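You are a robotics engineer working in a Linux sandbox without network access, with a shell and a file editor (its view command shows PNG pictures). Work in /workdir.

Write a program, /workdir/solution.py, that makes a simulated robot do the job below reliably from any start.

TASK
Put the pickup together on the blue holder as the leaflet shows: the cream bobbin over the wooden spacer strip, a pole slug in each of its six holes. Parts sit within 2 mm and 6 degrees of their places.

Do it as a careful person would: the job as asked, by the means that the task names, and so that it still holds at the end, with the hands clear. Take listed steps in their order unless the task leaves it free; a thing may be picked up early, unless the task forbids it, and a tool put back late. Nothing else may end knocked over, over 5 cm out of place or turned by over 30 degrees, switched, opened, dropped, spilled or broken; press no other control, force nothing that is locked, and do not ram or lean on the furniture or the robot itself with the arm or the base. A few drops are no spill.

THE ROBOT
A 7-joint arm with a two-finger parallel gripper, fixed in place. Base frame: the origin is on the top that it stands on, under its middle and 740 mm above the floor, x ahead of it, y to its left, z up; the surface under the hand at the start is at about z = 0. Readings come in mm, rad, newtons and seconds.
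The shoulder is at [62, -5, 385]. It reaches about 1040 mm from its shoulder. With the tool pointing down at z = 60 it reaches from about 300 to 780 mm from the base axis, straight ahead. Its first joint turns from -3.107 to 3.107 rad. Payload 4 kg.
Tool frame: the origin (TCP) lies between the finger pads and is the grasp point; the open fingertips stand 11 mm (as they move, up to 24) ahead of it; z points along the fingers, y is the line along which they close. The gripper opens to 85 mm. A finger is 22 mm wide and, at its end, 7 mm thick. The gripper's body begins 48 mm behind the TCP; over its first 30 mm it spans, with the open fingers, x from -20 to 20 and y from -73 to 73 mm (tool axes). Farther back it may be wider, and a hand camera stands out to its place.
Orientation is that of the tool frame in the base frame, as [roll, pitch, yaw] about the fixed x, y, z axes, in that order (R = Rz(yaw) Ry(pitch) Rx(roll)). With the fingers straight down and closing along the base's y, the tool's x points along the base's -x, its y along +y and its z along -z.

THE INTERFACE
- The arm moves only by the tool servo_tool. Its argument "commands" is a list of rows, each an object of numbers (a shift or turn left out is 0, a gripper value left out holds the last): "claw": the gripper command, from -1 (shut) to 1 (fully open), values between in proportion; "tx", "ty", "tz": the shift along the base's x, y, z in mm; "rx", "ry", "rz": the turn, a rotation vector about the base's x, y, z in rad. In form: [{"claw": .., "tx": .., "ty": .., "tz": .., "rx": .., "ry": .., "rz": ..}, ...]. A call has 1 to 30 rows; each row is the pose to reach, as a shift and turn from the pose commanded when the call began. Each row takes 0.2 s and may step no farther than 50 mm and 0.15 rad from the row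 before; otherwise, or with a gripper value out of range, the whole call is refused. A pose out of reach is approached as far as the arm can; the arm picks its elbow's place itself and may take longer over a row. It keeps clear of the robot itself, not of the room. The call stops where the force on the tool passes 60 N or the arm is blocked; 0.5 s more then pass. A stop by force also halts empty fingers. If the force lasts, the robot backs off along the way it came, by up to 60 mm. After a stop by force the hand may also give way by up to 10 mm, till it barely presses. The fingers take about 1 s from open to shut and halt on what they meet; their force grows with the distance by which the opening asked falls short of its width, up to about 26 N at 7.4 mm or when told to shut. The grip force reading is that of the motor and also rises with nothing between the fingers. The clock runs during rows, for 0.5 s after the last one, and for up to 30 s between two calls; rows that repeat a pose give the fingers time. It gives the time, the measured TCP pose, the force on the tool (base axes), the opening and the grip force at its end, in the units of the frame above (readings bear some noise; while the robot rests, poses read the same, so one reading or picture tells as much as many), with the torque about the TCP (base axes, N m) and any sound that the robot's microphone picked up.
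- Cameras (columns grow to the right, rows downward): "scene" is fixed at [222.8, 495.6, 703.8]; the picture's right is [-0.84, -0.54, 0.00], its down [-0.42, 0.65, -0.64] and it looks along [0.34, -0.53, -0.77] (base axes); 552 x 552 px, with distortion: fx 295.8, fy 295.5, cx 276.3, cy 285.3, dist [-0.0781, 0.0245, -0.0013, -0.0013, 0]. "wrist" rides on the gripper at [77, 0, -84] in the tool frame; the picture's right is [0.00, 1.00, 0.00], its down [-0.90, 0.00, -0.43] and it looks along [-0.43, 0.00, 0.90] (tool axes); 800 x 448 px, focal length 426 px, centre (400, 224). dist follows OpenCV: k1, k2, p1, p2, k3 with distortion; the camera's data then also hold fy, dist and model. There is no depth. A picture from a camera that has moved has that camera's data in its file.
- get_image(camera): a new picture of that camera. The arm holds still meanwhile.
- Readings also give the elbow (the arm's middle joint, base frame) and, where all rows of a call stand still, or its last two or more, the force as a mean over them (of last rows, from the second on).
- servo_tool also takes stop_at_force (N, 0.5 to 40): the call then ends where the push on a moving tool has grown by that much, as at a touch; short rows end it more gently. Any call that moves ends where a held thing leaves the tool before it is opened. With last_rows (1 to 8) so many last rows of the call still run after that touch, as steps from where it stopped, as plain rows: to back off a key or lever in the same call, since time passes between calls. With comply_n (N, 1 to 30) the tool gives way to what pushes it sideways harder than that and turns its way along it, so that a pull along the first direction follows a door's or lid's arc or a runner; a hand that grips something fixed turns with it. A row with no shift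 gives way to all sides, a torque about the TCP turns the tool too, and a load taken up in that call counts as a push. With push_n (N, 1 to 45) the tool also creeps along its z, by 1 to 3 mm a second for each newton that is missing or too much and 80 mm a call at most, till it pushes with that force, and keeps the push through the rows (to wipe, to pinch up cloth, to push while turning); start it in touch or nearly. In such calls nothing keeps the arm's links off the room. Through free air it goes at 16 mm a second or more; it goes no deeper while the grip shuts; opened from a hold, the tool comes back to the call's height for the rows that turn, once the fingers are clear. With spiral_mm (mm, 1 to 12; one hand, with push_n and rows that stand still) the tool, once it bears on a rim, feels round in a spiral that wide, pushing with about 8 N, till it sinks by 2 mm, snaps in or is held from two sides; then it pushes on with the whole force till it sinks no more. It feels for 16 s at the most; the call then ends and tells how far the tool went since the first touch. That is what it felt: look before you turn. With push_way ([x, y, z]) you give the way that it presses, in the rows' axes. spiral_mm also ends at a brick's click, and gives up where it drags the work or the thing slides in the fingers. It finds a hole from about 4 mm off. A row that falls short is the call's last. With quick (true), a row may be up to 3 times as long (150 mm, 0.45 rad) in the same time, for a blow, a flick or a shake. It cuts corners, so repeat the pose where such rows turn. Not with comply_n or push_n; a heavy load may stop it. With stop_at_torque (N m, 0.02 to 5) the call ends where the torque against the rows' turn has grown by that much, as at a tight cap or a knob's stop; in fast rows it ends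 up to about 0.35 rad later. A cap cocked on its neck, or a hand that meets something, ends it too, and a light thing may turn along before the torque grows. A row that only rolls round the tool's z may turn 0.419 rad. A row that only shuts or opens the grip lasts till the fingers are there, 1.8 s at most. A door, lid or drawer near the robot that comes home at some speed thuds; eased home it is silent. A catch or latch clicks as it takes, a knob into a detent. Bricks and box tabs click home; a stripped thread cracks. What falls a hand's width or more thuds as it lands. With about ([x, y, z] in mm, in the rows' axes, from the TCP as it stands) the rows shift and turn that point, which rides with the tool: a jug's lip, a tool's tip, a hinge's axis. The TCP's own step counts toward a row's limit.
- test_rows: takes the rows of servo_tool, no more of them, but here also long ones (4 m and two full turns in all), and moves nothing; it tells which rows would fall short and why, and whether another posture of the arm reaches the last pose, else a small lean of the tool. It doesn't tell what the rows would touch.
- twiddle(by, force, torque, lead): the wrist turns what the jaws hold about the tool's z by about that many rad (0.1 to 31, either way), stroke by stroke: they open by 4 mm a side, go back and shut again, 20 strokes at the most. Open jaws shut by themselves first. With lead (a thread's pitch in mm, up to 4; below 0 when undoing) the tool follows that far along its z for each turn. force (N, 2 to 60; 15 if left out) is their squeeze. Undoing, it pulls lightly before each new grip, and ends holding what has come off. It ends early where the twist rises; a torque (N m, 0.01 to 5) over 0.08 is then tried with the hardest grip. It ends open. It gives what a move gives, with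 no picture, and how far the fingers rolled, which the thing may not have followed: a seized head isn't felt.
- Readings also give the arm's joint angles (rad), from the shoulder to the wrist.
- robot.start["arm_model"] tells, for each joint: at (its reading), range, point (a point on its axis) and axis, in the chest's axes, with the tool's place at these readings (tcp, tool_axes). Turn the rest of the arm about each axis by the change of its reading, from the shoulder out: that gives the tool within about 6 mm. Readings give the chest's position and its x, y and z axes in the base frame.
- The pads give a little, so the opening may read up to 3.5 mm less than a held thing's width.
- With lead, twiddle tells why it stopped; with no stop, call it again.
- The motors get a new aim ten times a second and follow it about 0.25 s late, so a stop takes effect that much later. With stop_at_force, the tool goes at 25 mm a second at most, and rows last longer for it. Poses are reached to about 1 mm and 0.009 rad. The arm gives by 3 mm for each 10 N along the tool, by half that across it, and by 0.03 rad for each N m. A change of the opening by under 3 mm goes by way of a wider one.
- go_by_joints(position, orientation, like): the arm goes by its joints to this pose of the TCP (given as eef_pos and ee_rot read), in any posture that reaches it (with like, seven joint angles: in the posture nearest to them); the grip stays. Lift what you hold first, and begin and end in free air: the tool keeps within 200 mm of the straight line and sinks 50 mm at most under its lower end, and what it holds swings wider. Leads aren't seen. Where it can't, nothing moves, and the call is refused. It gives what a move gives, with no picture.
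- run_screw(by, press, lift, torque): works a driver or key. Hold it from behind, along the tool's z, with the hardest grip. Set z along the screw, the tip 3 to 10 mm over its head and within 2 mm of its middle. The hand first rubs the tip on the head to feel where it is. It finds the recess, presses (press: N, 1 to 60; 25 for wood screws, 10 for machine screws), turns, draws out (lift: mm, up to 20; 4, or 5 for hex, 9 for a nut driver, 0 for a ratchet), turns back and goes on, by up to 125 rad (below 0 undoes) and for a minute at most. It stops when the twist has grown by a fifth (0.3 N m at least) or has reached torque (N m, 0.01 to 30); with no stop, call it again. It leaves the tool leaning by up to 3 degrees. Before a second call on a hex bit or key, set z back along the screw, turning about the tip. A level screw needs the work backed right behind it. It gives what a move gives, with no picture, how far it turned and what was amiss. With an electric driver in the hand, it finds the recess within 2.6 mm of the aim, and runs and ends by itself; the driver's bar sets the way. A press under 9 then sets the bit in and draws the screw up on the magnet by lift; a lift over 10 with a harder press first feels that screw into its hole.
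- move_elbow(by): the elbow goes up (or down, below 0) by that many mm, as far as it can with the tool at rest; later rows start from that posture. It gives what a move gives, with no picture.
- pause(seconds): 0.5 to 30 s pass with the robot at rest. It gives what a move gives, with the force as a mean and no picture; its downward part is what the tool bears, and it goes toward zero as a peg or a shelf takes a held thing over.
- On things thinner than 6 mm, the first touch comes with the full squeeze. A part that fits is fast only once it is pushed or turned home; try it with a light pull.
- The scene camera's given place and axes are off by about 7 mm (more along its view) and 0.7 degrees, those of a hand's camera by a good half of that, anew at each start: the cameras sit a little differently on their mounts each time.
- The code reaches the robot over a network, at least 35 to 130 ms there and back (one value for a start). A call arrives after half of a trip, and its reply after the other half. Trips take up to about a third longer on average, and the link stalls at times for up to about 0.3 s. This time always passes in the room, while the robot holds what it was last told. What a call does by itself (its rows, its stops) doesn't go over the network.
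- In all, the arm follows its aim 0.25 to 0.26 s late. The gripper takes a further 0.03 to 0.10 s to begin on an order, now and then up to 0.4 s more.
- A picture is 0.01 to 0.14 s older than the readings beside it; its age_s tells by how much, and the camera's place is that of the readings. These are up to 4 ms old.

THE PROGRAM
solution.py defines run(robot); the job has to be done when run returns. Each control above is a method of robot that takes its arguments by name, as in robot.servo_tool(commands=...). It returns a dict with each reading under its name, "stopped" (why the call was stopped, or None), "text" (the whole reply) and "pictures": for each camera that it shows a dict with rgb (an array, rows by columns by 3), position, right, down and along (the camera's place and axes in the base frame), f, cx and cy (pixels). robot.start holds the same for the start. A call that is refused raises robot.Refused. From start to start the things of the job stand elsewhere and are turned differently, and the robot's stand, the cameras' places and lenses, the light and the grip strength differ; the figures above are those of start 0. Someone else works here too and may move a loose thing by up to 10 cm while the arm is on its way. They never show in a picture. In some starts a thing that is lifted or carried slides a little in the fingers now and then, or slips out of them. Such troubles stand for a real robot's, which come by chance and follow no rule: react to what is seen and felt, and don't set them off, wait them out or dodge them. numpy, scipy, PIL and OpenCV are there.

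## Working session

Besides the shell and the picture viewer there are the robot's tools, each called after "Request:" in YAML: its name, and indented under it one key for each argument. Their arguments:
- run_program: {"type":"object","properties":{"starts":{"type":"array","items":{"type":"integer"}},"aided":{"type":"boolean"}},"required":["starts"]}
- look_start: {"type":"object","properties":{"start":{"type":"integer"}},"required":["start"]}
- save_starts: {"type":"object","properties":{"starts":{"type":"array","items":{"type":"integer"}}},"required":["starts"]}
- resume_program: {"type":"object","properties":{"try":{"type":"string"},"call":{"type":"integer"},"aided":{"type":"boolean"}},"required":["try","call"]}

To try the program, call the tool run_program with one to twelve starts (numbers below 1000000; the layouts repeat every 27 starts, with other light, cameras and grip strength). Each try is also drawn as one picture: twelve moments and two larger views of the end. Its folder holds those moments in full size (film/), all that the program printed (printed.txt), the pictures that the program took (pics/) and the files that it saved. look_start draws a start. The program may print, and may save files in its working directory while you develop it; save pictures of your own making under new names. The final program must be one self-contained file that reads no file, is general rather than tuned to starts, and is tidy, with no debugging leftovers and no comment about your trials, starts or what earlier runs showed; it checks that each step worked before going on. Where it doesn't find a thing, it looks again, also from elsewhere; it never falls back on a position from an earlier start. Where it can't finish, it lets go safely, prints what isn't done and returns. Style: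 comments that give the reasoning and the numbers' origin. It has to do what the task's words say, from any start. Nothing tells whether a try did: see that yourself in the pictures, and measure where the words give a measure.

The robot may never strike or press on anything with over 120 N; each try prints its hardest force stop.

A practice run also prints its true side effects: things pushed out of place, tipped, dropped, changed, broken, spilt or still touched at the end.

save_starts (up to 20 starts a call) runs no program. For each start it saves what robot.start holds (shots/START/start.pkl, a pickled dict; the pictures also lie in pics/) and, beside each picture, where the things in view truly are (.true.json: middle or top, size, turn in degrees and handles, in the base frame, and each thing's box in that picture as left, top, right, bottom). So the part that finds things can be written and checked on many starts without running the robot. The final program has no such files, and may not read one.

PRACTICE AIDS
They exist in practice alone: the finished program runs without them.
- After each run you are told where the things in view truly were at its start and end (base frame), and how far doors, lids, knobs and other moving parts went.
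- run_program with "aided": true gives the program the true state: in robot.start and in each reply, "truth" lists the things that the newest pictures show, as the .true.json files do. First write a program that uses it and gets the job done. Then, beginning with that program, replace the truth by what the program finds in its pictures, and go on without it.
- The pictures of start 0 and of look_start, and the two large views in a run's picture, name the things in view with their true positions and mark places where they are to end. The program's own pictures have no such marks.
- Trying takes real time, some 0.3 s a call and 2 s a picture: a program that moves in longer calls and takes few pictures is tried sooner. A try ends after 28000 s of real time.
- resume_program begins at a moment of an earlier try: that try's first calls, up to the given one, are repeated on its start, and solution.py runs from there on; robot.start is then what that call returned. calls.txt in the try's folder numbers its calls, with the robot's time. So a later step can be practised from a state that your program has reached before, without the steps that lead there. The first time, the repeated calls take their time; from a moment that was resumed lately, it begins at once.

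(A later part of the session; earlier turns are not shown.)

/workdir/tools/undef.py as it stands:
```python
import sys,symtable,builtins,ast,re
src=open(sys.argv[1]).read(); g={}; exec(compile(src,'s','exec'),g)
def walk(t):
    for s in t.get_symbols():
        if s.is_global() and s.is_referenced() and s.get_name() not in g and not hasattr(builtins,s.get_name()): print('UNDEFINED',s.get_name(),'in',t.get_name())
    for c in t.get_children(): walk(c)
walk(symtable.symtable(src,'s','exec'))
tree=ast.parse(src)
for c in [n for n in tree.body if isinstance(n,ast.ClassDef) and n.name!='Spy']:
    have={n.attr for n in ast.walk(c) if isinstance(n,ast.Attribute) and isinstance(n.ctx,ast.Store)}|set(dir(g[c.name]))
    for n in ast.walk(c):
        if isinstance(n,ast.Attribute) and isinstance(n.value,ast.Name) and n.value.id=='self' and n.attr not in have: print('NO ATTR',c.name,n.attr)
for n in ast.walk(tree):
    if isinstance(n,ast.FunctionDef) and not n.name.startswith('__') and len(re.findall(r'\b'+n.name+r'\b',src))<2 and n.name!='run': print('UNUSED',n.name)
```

Request:
save_starts:
  starts: [200,201,202,203,204,205,206,207,208,209,210,211,212,213,214,215,216,217,218,219]

```text
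shots/200: start.pkl, pics/000_scene.true.json, pics/000_wrist.true.json
shots/201: start.pkl, pics/000_scene.true.json, pics/000_wrist.true.json
shots/202: start.pkl, pics/000_scene.true.json, pics/000_wrist.true.json
shots/203: start.pkl, pics/000_scene.true.json, pics/000_wrist.true.json
shots/204: start.pkl, pics/000_scene.true.json, pics/000_wrist.true.json
shots/205: start.pkl, pics/000_scene.true.json, pics/000_wrist.true.json
shots/206: start.pkl, pics/000_scene.true.json, pics/000_wrist.true.json
shots/207: start.pkl, pics/000_scene.true.json, pics/000_wrist.true.json
shots/208: start.pkl, pics/000_scene.true.json, pics/000_wrist.true.json
shots/209: start.pkl, pics/000_scene.true.json, pics/000_wrist.true.json
shots/210: start.pkl, pics/000_scene.true.json, pics/000_wrist.true.json
shots/211: start.pkl, pics/000_scene.true.json, pics/000_wrist.true.json
shots/212: start.pkl, pics/000_scene.true.json, pics/000_wrist.true.json
shots/213: start.pkl, pics/000_scene.true.json, pics/000_wrist.true.json
shots/214: start.pkl, pics/000_scene.true.json, pics/000_wrist.true.json
shots/215: start.pkl, pics/000_scene.true.json, pics/000_wrist.true.json
shots/216: start.pkl, pics/000_scene.true.json, pics/000_wrist.true.json
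shots/217: start.pkl, pics/000_scene.true.json, pics/000_wrist.true.json
shots/218: start.pkl, pics/000_scene.true.json, pics/000_wrist.true.json
shots/219: start.pkl, pics/000_scene.true.json, pics/000_wrist.true.json
```

```bash
cd /workdir && ls && ls shots | head -50 && wc -l src/*.py
```

```text
__pycache__
pics
runs
shots
solution.py
src
start0
tools
0
1
10
11
12
13
14
15
16
17
18
19
2
20
200
201
202
203
204
205
206
207
208
209
21
210
211
212
213
214
215
216
217
218
219
22
23
24
25
26
3
4
5
6
7
8
9
    99 src/a_geom.py
   144 src/b_shape.py
   132 src/c_view.py
    57 src/d_fit.py
   204 src/e_hand.py
   126 src/f_parts.py
   142 src/g_bench.py
   150 src/h_holder.py
   166 src/i_terrain.py
   413 src/j_search.py
   322 src/k_plan.py
   522 src/l_job.py
  2477 total
```

```bash
cd /workdir && cat tools/final.sh && cat tools/mk.sh && ls tools && ls runs | tail -5
```

```text
#!/bin/bash
# final.sh -> solution.py without DEV lines
cd /workdir; cat src/*.py | grep -v '# DEV' > solution.py; python3 -m py_compile solution.py
python3 tools/undef.py solution.py
awk 'length>100{print FILENAME": "FNR": "length}' solution.py
#!/bin/bash
# mk.sh [extra file] -> solution.py
cd /workdir; cat src/*.py $@ > solution.py; python3 -m py_compile solution.py
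python3 tools/undef.py solution.py
dataset_run.py
det.py
det2.py
dev_run.py
devlib.py
ds.py
ed.py
ends.py
evalp.py
evc.py
evm.py
evm.sh
evs.py
evsum.py
final.sh
geo0.py
geo1.py
hidden.py
lg.sh
lib.py
margins.py
mk.sh
montage.py
phys1.py
pl.py
see.py
slug_run.py
spy.py
state.py
steer_run.py
survey_run.py
t_run.py
truth.pkl
undef.py
036_start1013
036_start1014
036_start1015
036_start1016
036_start1017
```

```bash
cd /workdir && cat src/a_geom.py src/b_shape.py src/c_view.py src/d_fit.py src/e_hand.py
```

```text
"""Puts a guitar pickup together on its blue holder, in the order of the leaflet.

The order is: baseplate, spacer strip, magnet, black bobbin, cream bobbin (over the spacer), and
a pole slug in each of the cream bobbin's six holes.

The parts have about 0.7 mm of play, while the hand camera sits up to several mm off its given
place. So the camera is first calibrated on the holder. Pictures of the whole bench then give the
parts and a height map. Each part is measured from close by just before it is taken, since it may
have been moved, and again in the fingers, since it may have slid. It is lowered by feel, and
looked at in its seat. Whatever goes wrong, the part is looked for anew and the step begins again.

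Lengths are in mm, angles in rad, forces in N; places are in the base frame unless said otherwise.
"""

from contextlib import suppress
from copy import copy
from functools import cached_property

import cv2
import numpy as np
from scipy import ndimage
from scipy.spatial.transform import Rotation

UP = np.array([0.0, 0.0, 1.0])


# ---------------------------------------------------------------------------------------------
# Poses are 4 x 4 matrices in mm.
# ---------------------------------------------------------------------------------------------

def pose(place=(0, 0, 0), turn=None):
    T = np.eye(4)
    T[:3, 3] = place
    if turn is not None:
        T[:3, :3] = turn
    return T


def rot(vector):
    return Rotation.from_rotvec(np.asarray(vector, float)).as_matrix()


def rotvec(R):
    return Rotation.from_matrix(R[:3, :3]).as_rotvec()


def rot_x(angle):
    return rot([angle, 0, 0])


def rot_y(angle):
    return rot([0, angle, 0])


def rot_z(angle):
    return rot([0, 0, angle])


def inv(T):
    return pose(-T[:3, :3].T @ T[:3, 3], T[:3, :3].T)


def apply(T, points):
    return np.asarray(points, float) @ T[:3, :3].T + T[:3, 3]


def nudge(T, step):
    """T shifted by step[:3] and turned by step[3:], both in its own axes."""
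    return T @ pose(step[:3], rot(step[3:]))


def offset(A, B):
    """The step for which nudge(A, step) is B."""
    D = inv(A) @ B
    return np.r_[D[:3, 3], rotvec(D)]


def unit(v):
    v = np.asarray(v, float)
    return v / (np.linalg.norm(v, axis=-1, keepdims=True) + 1e-12)


def wrap(angle):
    return (angle + np.pi) % (2 * np.pi) - np.pi


def swing(a, b):
    """The least turn that takes the direction a to the direction b."""
    axis = np.cross(a, b)
    return rot(unit(axis) * np.arctan2(np.linalg.norm(axis), np.dot(a, b)))


def heading(T):
    return np.arctan2(T[1, 0], T[0, 0])


def lean(T):
    """Angle between a thing's own z and the vertical."""
    return np.arccos(np.clip(T[2, 2], -1, 1))


# ---------------------------------------------------------------------------------------------
# Shapes: wire models whose edges are matched with the edges in the pictures.
# ---------------------------------------------------------------------------------------------

class Shape:
    """A thing made of upright prisms. It knows its edges and what its solids hide."""

    PLANES = 14  # every solid is kept as this many half spaces, so that all are tested at once

    def __init__(self, spacing=2.0):
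        self.spacing = spacing
        self.edges = np.zeros((0, 14))  # point, tangent, both faces' normals, weight, wall height
        self.rounds = []                # upright round walls, whose outline depends on the view
        self.solids = np.zeros((0, self.PLANES, 4))
        self.prisms = []                # the corners of each solid

    def _edge(self, points, tangents, normal_a, normal_b, weight, height):
        columns = np.broadcast_arrays(points, tangents, normal_a, normal_b)
        rows = np.c_[np.hstack(columns), np.tile([weight, height], (len(points), 1))]
        self.edges = np.vstack([self.edges, rows])

    def line(self, a, b, normal_a, normal_b, weight, height):
        a, b = np.asarray(a, float), np.asarray(b, float)
        count = int(np.linalg.norm(b - a) / self.spacing + 0.73)
        if count and weight:
            share = (np.arange(count)[:, None] + 0.5) / count
            self._edge(a + share * (b - a), unit(b - a), np.asarray(normal_a, float),
                       np.asarray(normal_b, float), weight, height)
        return self

    def _arc(self, x, y, z, radius, start, span, face, weight, height):
        count = max(10, int(radius * span / self.spacing + 0.73))
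        angle = start + span * (np.arange(count) + 0.5) / count
        out = np.c_[np.cos(angle), np.sin(angle), 0 * angle]
        if weight:
            self._edge([x, y, z] + radius * out, np.cross(UP, out), face * UP,
                       out if height else face * UP, weight, height)

    def prism(self, outline, z0, z1):
        """A solid without edges; outline: the corners of a convex polygon, anticlockwise."""
        outline = np.asarray(outline, float)
        normals = unit((np.roll(outline, -1, 0) - outline) @ [[0, -1], [1, 0]])
        planes = np.c_[normals, np.zeros(len(normals)), (normals * outline).sum(1)]
        planes = np.vstack([planes, [0, 0, -1, -z0]] + [[0, 0, 1, z1]] * self.PLANES)
        self.solids = np.concatenate([self.solids, planes[None, :self.PLANES]])
        self.prisms.append(np.array([(x, y, z) for z in (z0, z1) for x, y in outline]))
        return self

    @cached_property
    def skin(self):
        """Points about 1 mm apart along the edges of the solids."""
        lines = []
        for corners in self.prisms:
            low, high = np.split(corners, 2)
            for a, b in zip(np.vstack([low, high, low]),
                            np.vstack([np.roll(low, 1, 0), np.roll(high, 1, 0), high])):
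                lines.append(np.linspace(a, b, int(np.linalg.norm(b - a)) + 1, endpoint=False))
        return np.vstack(lines)

    def box(self, xs, ys, zs, top=1.0, foot=1.0):
        (x0, x1), (y0, y1), (z0, z1) = sorted(xs), sorted(ys), zs
        outline = [(x0, y0), (x1, y0), (x1, y1), (x0, y1)]
        walls = [(0, -1, 0), (1, 0, 0), (0, 1, 0), (-1, 0, 0)]
        for k in range(4):
            a, b = outline[k], outline[(k + 1) % 4]
            self.line((*a, z1), (*b, z1), UP, walls[k], top, z1 - z0)
            self.line((*a, z0), (*b, z0), -UP, walls[k], foot, z1 - z0)
            self.line((*a, z0), (*a, z1), walls[k - 1], walls[k], foot, z1 - z0)
        self.prism(outline, z0, z1)
        return self

    def stadium(self, half, radius, zs, top=1.0, foot=1.0, wall=0.0):
        """A bar with half round ends, whose middles lie at x = +-half."""
        for z, face, weight in ((zs[1], 1, top), (zs[0], -1, foot)):
            for s in (1, -1):
                self.line((-half, s * radius, z), (half, s * radius, z), face * UP, (0, s, 0),
                          weight, zs[1] - zs[0])
                self._arc(s * half, 0, z, radius, -s * np.pi / 2, np.pi, face, weight,
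                          zs[1] - zs[0])
        if wall:
            self.rounds += [(s * half, 0, radius, *zs, s, wall) for s in (1, -1)]
        angle = np.linspace(-np.pi / 2, np.pi / 2, 6)
        end = np.c_[half + radius * np.cos(angle), radius * np.sin(angle)]
        self.prism(np.vstack([end, -end]), *zs)
        return self

    def peg(self, x, y, radius, zs, wall=1.0):
        self.rounds.append((x, y, radius, *zs, 0, wall))
        angle = np.arange(8) * np.pi / 4
        self.prism(np.c_[x + radius * np.cos(angle), y + radius * np.sin(angle)], *zs)
        return self

    def ring(self, x, y, z, radius, face=1, weight=1.0, height=0.0):
        """A circle on a face that looks up (1) or down (-1): a hole's rim, or a peg's so high."""
        self._arc(x, y, z, radius, 0, 2 * np.pi, face, weight, height)
        return self

    def outline(self, eye, blur):
        """Points, tangents and weights of the edges that an eye (given in own axes) sees.

        An edge inside the outline is left out where its wall looks narrower than the blur (mm):
        the search would take the wall's other edge for it.
        """
        points, tangents, normal_a, normal_b, weight, height = np.split(
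            self.edges, [3, 6, 9, 12, 13], axis=1)
        to_eye = unit(eye - points)
        facing = np.c_[(normal_a * to_eye).sum(1), (normal_b * to_eye).sum(1)]
        inner = (facing.min(1) > 0) & (height[:, 0] > 0)
        seen = (facing.max(1) > 0) & ~(inner & (height[:, 0] * facing[:, 1] < blur))
        rows = [np.c_[points, tangents, weight][seen]]
        for x, y, radius, z0, z1, end, weight in self.rounds:
            far = np.hypot(eye[0] - x, eye[1] - y)
            if far < 1.5 * radius:
                continue
            count = max(2, int((z1 - z0) / min(self.spacing, 1.5) + 0.73))
            z = z0 + (z1 - z0) * (np.arange(count) + 0.5) / count
            for s in (1, -1):
                angle = np.arctan2(eye[1] - y, eye[0] - x) + s * np.arccos(radius / far)
                if end * np.cos(angle) >= 0:
                    row = np.tile([x + radius * np.cos(angle), y + radius * np.sin(angle), 0,
                                   0, 0, 1, weight], (count, 1))
                    row[:, 2] = z
                    rows.append(row)
        rows = np.vstack(rows)
        rows = rows[~self.hides(rows[:, :3], eye)]
        return rows[:, :3], rows[:, 3:6], rows[:, 6]

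    def hides(self, points, eye, grow=-0.1):
        """Whether a solid, grown by so much, lies between each point and the eye (own axes)."""
        normals, limits = self.solids[..., :3], self.solids[..., 3] + grow
        room = limits - np.tensordot(points, normals, (1, 2))
        rate = room - (limits - normals @ eye)
        with np.errstate(divide="ignore", invalid="ignore"):
            at = room / rate
        enters = np.where(rate < 0, at, 0).max(2).clip(0)
        leaves = np.where(rate > 0, at, np.where((rate == 0) & (room < 0), -1, 1)).min(2)
        return (enters < leaves.clip(None, 1)).any(1)

    def distance(self, points):
        """About how far the points (own axes) lie outside the solids; below 0 inside."""
        beyond = np.tensordot(points, self.solids[..., :3], (1, 2)) - self.solids[..., 3]
        return beyond.max(2).min(1)


# ---------------------------------------------------------------------------------------------
# Pictures of the hand camera, and the fit of a shape's pose to their edges.
# ---------------------------------------------------------------------------------------------

class View:
    """A picture of the hand camera. Its place is the given one times the mount's error."""

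    def __init__(self, picture, hand):
        self.rgb = np.ascontiguousarray(picture["rgb"], np.uint8)
        axes = np.array([picture["right"], picture["down"], picture["along"]], float).T
        self.given = pose(picture["position"], Rotation.from_matrix(axes).as_matrix())
        self.f = picture["f"]
        self.centre = np.array([picture["cx"], picture["cy"]], float) - 0.5
        self.size = np.array(self.rgb.shape[1::-1])
        self.hand = hand
        self.width = hand.width
        self.fingers = gripper_shape(hand.width)
        self.bare = None

    @cached_property
    def image(self):
        return cv2.GaussianBlur(self.rgb.astype(np.float32) / 255, (0, 0), 0.6)

    @cached_property
    def unhidden(self):
        """1 where the fingers leave the picture free."""
        mask = np.ones(self.rgb.shape[:2], np.float32)
        for corners in self.fingers.prisms:
            hull = cv2.convexHull(self.project(apply(self.tool, corners))[0].astype(np.int32))
            cv2.polylines(cv2.fillConvexPoly(mask, hull, 0), [hull], True, 0, 9)
        return mask

    @property
    def tool(self):
        """The tool's pose; steadier than the pose among the readings."""
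        return self.given @ inv(CAMERA)

    @property
    def camera(self):
        return self.given @ self.hand.mount_error

    @property
    def eye(self):
        return self.camera[:3, 3]

    def project(self, points):
        """Pixels and depths of points of the base frame."""
        local = apply(inv(self.camera), points)
        depth = np.maximum(local[..., 2], 1e-3)
        return self.centre + self.f * local[..., :2] / depth[..., None], depth

    def inside(self, pixels, margin=2):
        return ((pixels > margin) & (pixels < self.size - 1 - margin)).all(-1)

    def shows(self, points):
        """Pixels of points, and whether each is in the picture and clear of the fingers."""
        pixels, depth = self.project(points)
        shown = self.inside(pixels) & (depth > 30)
        shown[shown] = sample(self.unhidden, pixels[shown]) > 0.5
        return pixels, shown

    def rays(self, pixels):
        local = np.c_[(np.atleast_2d(pixels) - self.centre) / self.f,
                      np.ones(len(np.atleast_2d(pixels)))]
        return unit(local @ self.camera[:3, :3].T)


def sample(image, pixels):
    """Bilinear values of an image at pixels of any array shape."""
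    flat = pixels.reshape(-1, 2).astype(np.float32)
    count = len(flat)
    flat = np.vstack([flat, np.zeros((-count % 1024, 2), np.float32)]).reshape(-1, 1024, 2)
    if not count:
        return np.zeros(pixels.shape[:-1] + image.shape[2:], image.dtype)
    values = cv2.remap(image, flat, None, cv2.INTER_LINEAR, borderMode=cv2.BORDER_REPLICATE)
    return values.reshape(-1, *image.shape[2:])[:count].reshape(pixels.shape[:-1] + image.shape[2:])


def edges_in_view(view, shape, T, others=(), reach=1.5):
    """The shape's visible edge points: own and camera coordinates, pixels, normals, weights."""
    camera = view.camera
    to_camera = inv(camera) @ T
    points, tangents, weights = shape.outline(inv(to_camera)[:3, 3],
                                              (reach + 3) * abs(to_camera[2, 3]) / view.f)
    local = apply(to_camera, points)
    depth = np.maximum(local[:, 2:], 1.0)
    pixels = view.centre + view.f * local[:, :2] / depth
    along = tangents @ to_camera[:3, :3].T
    along = along[:, :2] - local[:, :2] / depth * along[:, 2:]
    # An edge that points at the camera is only a dot.
    keep = view.inside(pixels, 3) & (local[:, 2] > 30) & (np.linalg.norm(along, axis=1) > 0.2)
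    for other, place in (*others, (view.fingers, view.tool)):
        keep[keep] = ~other.hides(apply(inv(place) @ T, points[keep]),
                                  apply(inv(place), camera[:3, 3]))
    normals = unit(along) @ [[0, 1], [-1, 0]]
    return points[keep], local[keep], pixels[keep], normals[keep], weights[keep]


def find_edges(view, pixels, normals, reach):
    """Looks along each normal for the colour step that is strong and near.

    Gives its distance in pixels and a weight from 0 (none) to 1 (a clear step).
    """
    steps = np.arange(-np.ceil(reach) - 1.5, np.ceil(reach) + 1.51, 0.5)
    line = pixels[:, None] + steps[:, None] * normals[:, None]
    aside = 0.8 * (normals @ [[0, 1], [-1, 0]])[:, None]
    colours = sum(sample(view.image, line + k * aside) for k in (-1, 0, 1)) / 3
    slope = np.linalg.norm(colours[:, 2:] - colours[:, :-2], axis=2)
    left, middle, right = slope[:, :-2], slope[:, 1:-1], slope[:, 2:]
    # Steps count in proportion to the light there; wood grain stays under about 0.04 a pixel.
    contrast = middle / (colours[:, 2:-2].mean(2) + 0.2)
    clear = contrast ** 2 / (contrast ** 2 + 0.1 ** 2)
    merit = np.sqrt(clear * np.minimum(contrast, 0.5)) * np.exp(-(steps[2:-2] / reach) ** 2)
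    merit[(middle < left) | (middle <= right)] = 0
    row, best = np.arange(len(pixels)), merit.argmax(1)
    left, middle, right = left[row, best], middle[row, best], right[row, best]
    fine = 0.25 * (right - left) / np.maximum(2 * middle - left - right, 1e-6)
    found = merit[row, best] > 0
    return np.where(found, steps[2:-2][best] + fine, 0), clear[row, best] * found


def edge_terms(view, shape, T, reach, others=()):
    """Misses (pixels), weights and their derivatives by a nudge of the thing and of the mount."""
    points, local, pixels, normals, weights = edges_in_view(view, shape, T, others, reach)
    miss, clear = find_edges(view, pixels, normals, reach)
    by_local = np.c_[normals, -(normals * local[:, :2]).sum(1) / local[:, 2]]
    by_local *= view.f / local[:, 2:]
    by_own = by_local @ (inv(view.camera) @ T)[:3, :3]
    return (miss, weights, clear, np.c_[by_own, np.cross(points, by_own)],
            -np.c_[by_local, np.cross(local, by_local)])


def fit(shape, T, views, reaches=(6, 4, 3, 2, 1.5, 1.5), others=(), prior=None, spread=None):
    """Moves the pose T till the shape's edges lie on those of the pictures.

    reaches: how far (pixels) edges are looked for, round by round. prior and spread: a pose
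    that is expected, and how far (mm and rad, own axes) the thing may be from it.
    """
    prior = T if prior is None else prior
    # Misses of neighbouring edge points go together, so that each counts as 1 pixel of error.
    pull = np.diag(1 / np.square(np.r_[10, 10, 10, 0.5, 0.5, 0.5] if spread is None else spread))
    for reach in reaches:
        normal, right = pull.copy(), pull @ offset(T, prior)
        for view in views:
            miss, weights, clear, by_thing, _ = edge_terms(view, shape, T, reach, others)
            weights = weights * clear / (1 + (miss / (0.35 * reach)) ** 2)
            normal += by_thing.T @ (by_thing * weights[:, None])
            right += by_thing.T @ (weights * miss)
        T = nudge(T, np.linalg.solve(normal, right))
    return T


def match(shape, T, views, others=(), least=12):
    """The share of the shape's edges, 0 to 1, that the pictures show where they should be."""
    found = total = 0.0
    for view in views:
        _, _, pixels, normals, weights = edges_in_view(view, shape, T, others)
        miss, clear = find_edges(view, pixels, normals, 1.5)
        found += (weights * clear * np.exp(-(miss / 1.0) ** 2)).sum()
        total += weights.sum()
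    return found / max(total, least)


def calibrate(hand, shape, T, views, reaches, spread):
    """Fits the camera's mount error together with the pose of a thing that stands still.

    The pictures have to come from several sides, since only a turn of the hand tells the two
    apart. The mount is off by about 4 mm and 0.007 rad. The thing alone leaves up to 1 mm of error
    to the side, just where it matters: at the fingers. A picture of the shut fingers removes it.
    """
    prior = T
    pull = np.diag(1 / np.square(np.r_[spread, 4, 4, 4, 0.007, 0.007, 0.007]))
    for reach in reaches:
        normal = pull.copy()
        right = pull @ np.r_[offset(T, prior), offset(hand.mount_error, np.eye(4))]
        for view in views:
            seen = (SHUT_FINGERS, view.tool) if view.width < 1 else (shape, T)
            miss, weights, clear, by_thing, by_mount = edge_terms(view, *seen, reach)
            weights = weights * clear / (1 + (miss / (0.35 * reach)) ** 2)
            both = np.c_[by_thing, by_mount]
            if view.width < 1:
                both *= [0, 0, 0, 0, 0, 0, 1, 0, 0, 0, 1, 1]
            normal += both.T @ (both * weights[:, None])
            right += both.T @ (weights * miss)
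        step = np.linalg.solve(normal, right)
        T, hand.mount_error = nudge(T, step[:6]), nudge(hand.mount_error, step[6:])
    return T


# ---------------------------------------------------------------------------------------------
# The arm and its hand.
# ---------------------------------------------------------------------------------------------

# The hand camera's nominal place in the tool frame, as the pictures' data give it.
CAMERA = pose([76.85, 0, -85.3], rot_y(np.radians(-25.5)) @ rot_z(np.pi / 2))
# From arm_model: shoulder, lengths of upper arm and forearm, wrist joint to TCP.
SHOULDER = np.array([60.0, 0.0, 385.0])
UPPER_ARM, FOREARM, WRIST = 421.0, 314.0, 309.5
POINT_DOWN = np.diag([-1.0, 1.0, -1.0])
OPEN = 85.0


class Setback(Exception):
    """A step didn't work out."""


def tip_ahead(width):
    """How far the fingertips stand ahead of the TCP at an opening (felt on a flat top)."""
    return np.interp(width, [0, 8, 21, 32, 42, 53, 64, 75, 85],
                     [24.2, 24.4, 24.2, 23.6, 22.5, 20.7, 18.1, 14.8, 11.0])


def gripper_shape(width):
    """Pads, fingers and links in the tool frame, outlined from the hand camera's pictures."""
    shape, tip, inner = Shape(), tip_ahead(width), width / 2
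    for s in (1, -1):
        shape.box((-11.3, 11.3), (s * (inner - 0.4), s * (inner + 7.5)), (tip - 38, tip + 0.4))
        shape.box((-11, 11), (s * (inner + 7), s * (inner + 14)), (tip - 20, tip - 6), 0, 0)
        shape.box((-13, 13), (s * (inner + 2), s * (inner + 20)), (tip - 48, tip - 18), 0, 0)
        shape.box((-20, 20), (s * (inner + 1), s * 75), (tip - 75, tip - 40), 0, 0)
    return shape


def shut_fingers():
    """The outer edges of the fingertips' light faces, weighted to count more than all else."""
    shape = Shape(0.5)
    for y in (5.7, -5.7):
        shape.line((11.5, y, 4), (11.5, y, 18), (1, 0, 0), (1, 0, 0), 30, 0)
    return shape


SHUT_FINGERS = shut_fingers()


def tool_turn(yaw, tilt=(0.0, 0.0)):
    """The tool turned by yaw about the vertical, then tilted by a level rotation vector."""
    return rot([*tilt, 0]) @ rot_z(yaw) @ POINT_DOWN


def yaw_and_tilt(T):
    tilt = swing(-UP, T[:3, 2])
    return heading(tilt.T @ T[:3, :3] @ POINT_DOWN), rotvec(tilt)[:2]


def wrist_of(T):
    return T[:3, 3] - WRIST * T[:3, 2] - SHOULDER


def bearing(T):
    """The direction from the shoulder to the wrist, seen from above."""
    wrist = wrist_of(T)
    return np.arctan2(wrist[1], wrist[0])


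def spin_of(T):
    """About the last joint's angle: 0 with the camera away from the robot, +-pi toward it."""
    return wrap(yaw_and_tilt(T)[0] - bearing(T) + np.pi)


def reachable(T, spare=12.0):
    """Whether the arm gets there with so many mm of its length to spare."""
    wrist = wrist_of(T)
    far = np.linalg.norm(wrist)
    if not 250 + spare < far < UPPER_ARM + FOREARM - spare:
        return False
    bend = np.arccos((far ** 2 + FOREARM ** 2 - UPPER_ARM ** 2) / (2 * far * FOREARM))
    forearm = rot(unit(np.cross(UP, wrist)) * bend) @ wrist / far
    return forearm @ T[:3, 2] > np.cos(1.95)   # the sixth joint ends at 2.04 rad


def way(A, B, pace=40.0, laps=0):
    """Poses from A to B, one for each row, eased in and out; laps are full turns on top."""
    (yaw, tilt), (_, tilt_b) = yaw_and_tilt(A), yaw_and_tilt(B)
    turn = wrap(spin_of(B) - spin_of(A)) + wrap(bearing(B) - bearing(A)) + 2 * np.pi * laps
    shift = B[:3, 3] - A[:3, 3]
    count = int(np.ceil(max(np.linalg.norm(shift) / pace, abs(turn) / 0.115, 1e-6)))
    while True:
        share = np.arange(count + 1) / count
        share -= 0.2 * np.sin(2 * np.pi * share) / (2 * np.pi)
        poses = [pose(A[:3, 3] + s * shift, tool_turn(yaw + s * turn, tilt + s * (tilt_b - tilt)))
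                 for s in share]
        # A row may turn by 0.15 rad.
        most = max(np.linalg.norm(offset(*pair)[3:]) for pair in zip(poses, poses[1:]))
        if most < 0.14:
            return poses[1:]
        count = int(count * most / 0.14) + 1


def shifted(T, shift):
    return pose(T[:3, 3] + shift, T[:3, :3])


class Hand:
    """Moves the tool to poses of the base frame and keeps the newest readings."""

    def __init__(self, robot):
        self.robot = robot
        self.mount_error = np.eye(4)
        self.read(robot.start)

    def read(self, reply):
        self.pose = pose(reply["eef_pos"], Rotation.from_euler("xyz", reply["ee_rot"]).as_matrix())
        self.joints = np.array(reply["joint angles"], float)
        self.width = reply["width"]
        self.stopped = reply["stopped"]
        self.reply = reply

    def look(self):
        view = View(self.robot.get_image(camera="wrist")["pictures"]["wrist"], self)
        self.pose = view.tool
        return view

    def spin_at(self, T):
        """About the last joint's angle at T, if it turns the short way from here."""
        return self.joints[6] + wrap(spin_of(T) - spin_of(self.pose))

    def rows(self, poses):
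        steps = [np.r_[T[:3, 3] - self.pose[:3, 3], rotvec(T[:3, :3] @ self.pose[:3, :3].T)]
                 for T in poses]
        return [dict(zip(("tx", "ty", "tz", "rx", "ry", "rz"), map(float, step)))
                for step in steps]

    def servo(self, rows, **options):
        try:
            self.read(self.robot.servo_tool(commands=rows, **options))
        except self.robot.Refused as refusal:
            raise Setback(str(refusal)) from refusal

    def follow(self, poses, tend_elbow=True):
        """Through free air along the poses. Tells whether the tool got to the last one."""
        while poses:
            # Rows are turns from the call's start, so that one call has to stay under half a turn.
            poses = way(self.pose, poses[0], 48) + poses[1:]
            count = int(np.ceil(len(poses) / np.ceil(len(poses) / 21)))
            ahead, poses = poses[:count], poses[count:]
            self.servo(self.rows(ahead))
            miss = offset(self.pose, ahead[-1])
            if self.stopped or np.linalg.norm(miss[:3]) > 5 or np.linalg.norm(miss[3:]) > 0.03:
                return False
            if tend_elbow:
                self.lift_elbow()
        return True

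    def go(self, T, pace=40.0):
        return self.follow(way(self.pose, T, pace), False)

    def feel(self, shift, step=1.0, force=2.5):
        """Moves by a shift in short rows till the tool touches something; tells whether it did.

        A plain call draws a fresh offset of about 0.5 mm; a complying one keeps the last.
        """
        count = max(1, int(round(np.linalg.norm(shift) / step)))
        for part in np.array_split(np.arange(count), -(-count // 30)):
            poses = [shifted(self.pose, np.multiply(shift, (k + 1) / count))
                     for k in range(len(part))]
            self.servo(self.rows(poses), stop_at_force=force, comply_n=15)
            if self.stopped:
                return True
        return False

    def rub(self, shift, force=4.0):
        """Draws the tool along by a level shift while it presses down."""
        count = int(np.linalg.norm(shift) / 1.5) + 1
        shares = np.r_[0, 0, np.arange(1, count + 1) / count, 1, 1, 1]
        self.servo(self.rows([shifted(self.pose, share * shift) for share in shares]), push_n=force)

    def grip(self, width):
        claw = float(np.clip(width / (OPEN / 2) - 1, -1, 1))
        self.servo([{"claw": claw}])

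    def lift_elbow(self):
        """Left to itself, the elbow drifts sideways and down, to where the leaflets stand."""
        wrist = wrist_of(self.pose)
        far = np.linalg.norm(wrist)
        along = (UPPER_ARM ** 2 - FOREARM ** 2 + far ** 2) / (2 * far)
        most = np.sqrt(max(UPPER_ARM ** 2 - along ** 2, 0)) * np.hypot(*wrist[:2]) / far
        now = self.reply["elbow"][2] - SHOULDER[2] - along * wrist[2] / far
        if now < 0.6 * most - 15:
            print(f"  elbow {now:.0f} of {most:.0f}", self.joints.round(1))  # DEV
            with suppress(self.robot.Refused):
                self.read(self.robot.move_elbow(by=float(0.9 * most - now)))

    def untwist(self):
        """Takes the arm by its joints to a posture like the one it began in; the tool stays."""
        like = np.array(self.robot.start["joint angles"], float)
        like[0] += bearing(self.pose) - np.arctan2(*self.robot.start["eef_pos"][1::-1])
        like[6] = spin_of(self.pose)
        with suppress(self.robot.Refused):
            self.read(self.robot.go_by_joints(
                position=self.pose[:3, 3].tolist(), like=like.tolist(),
                orientation=Rotation.from_matrix(self.pose[:3, :3]).as_euler("xyz").tolist()))
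```

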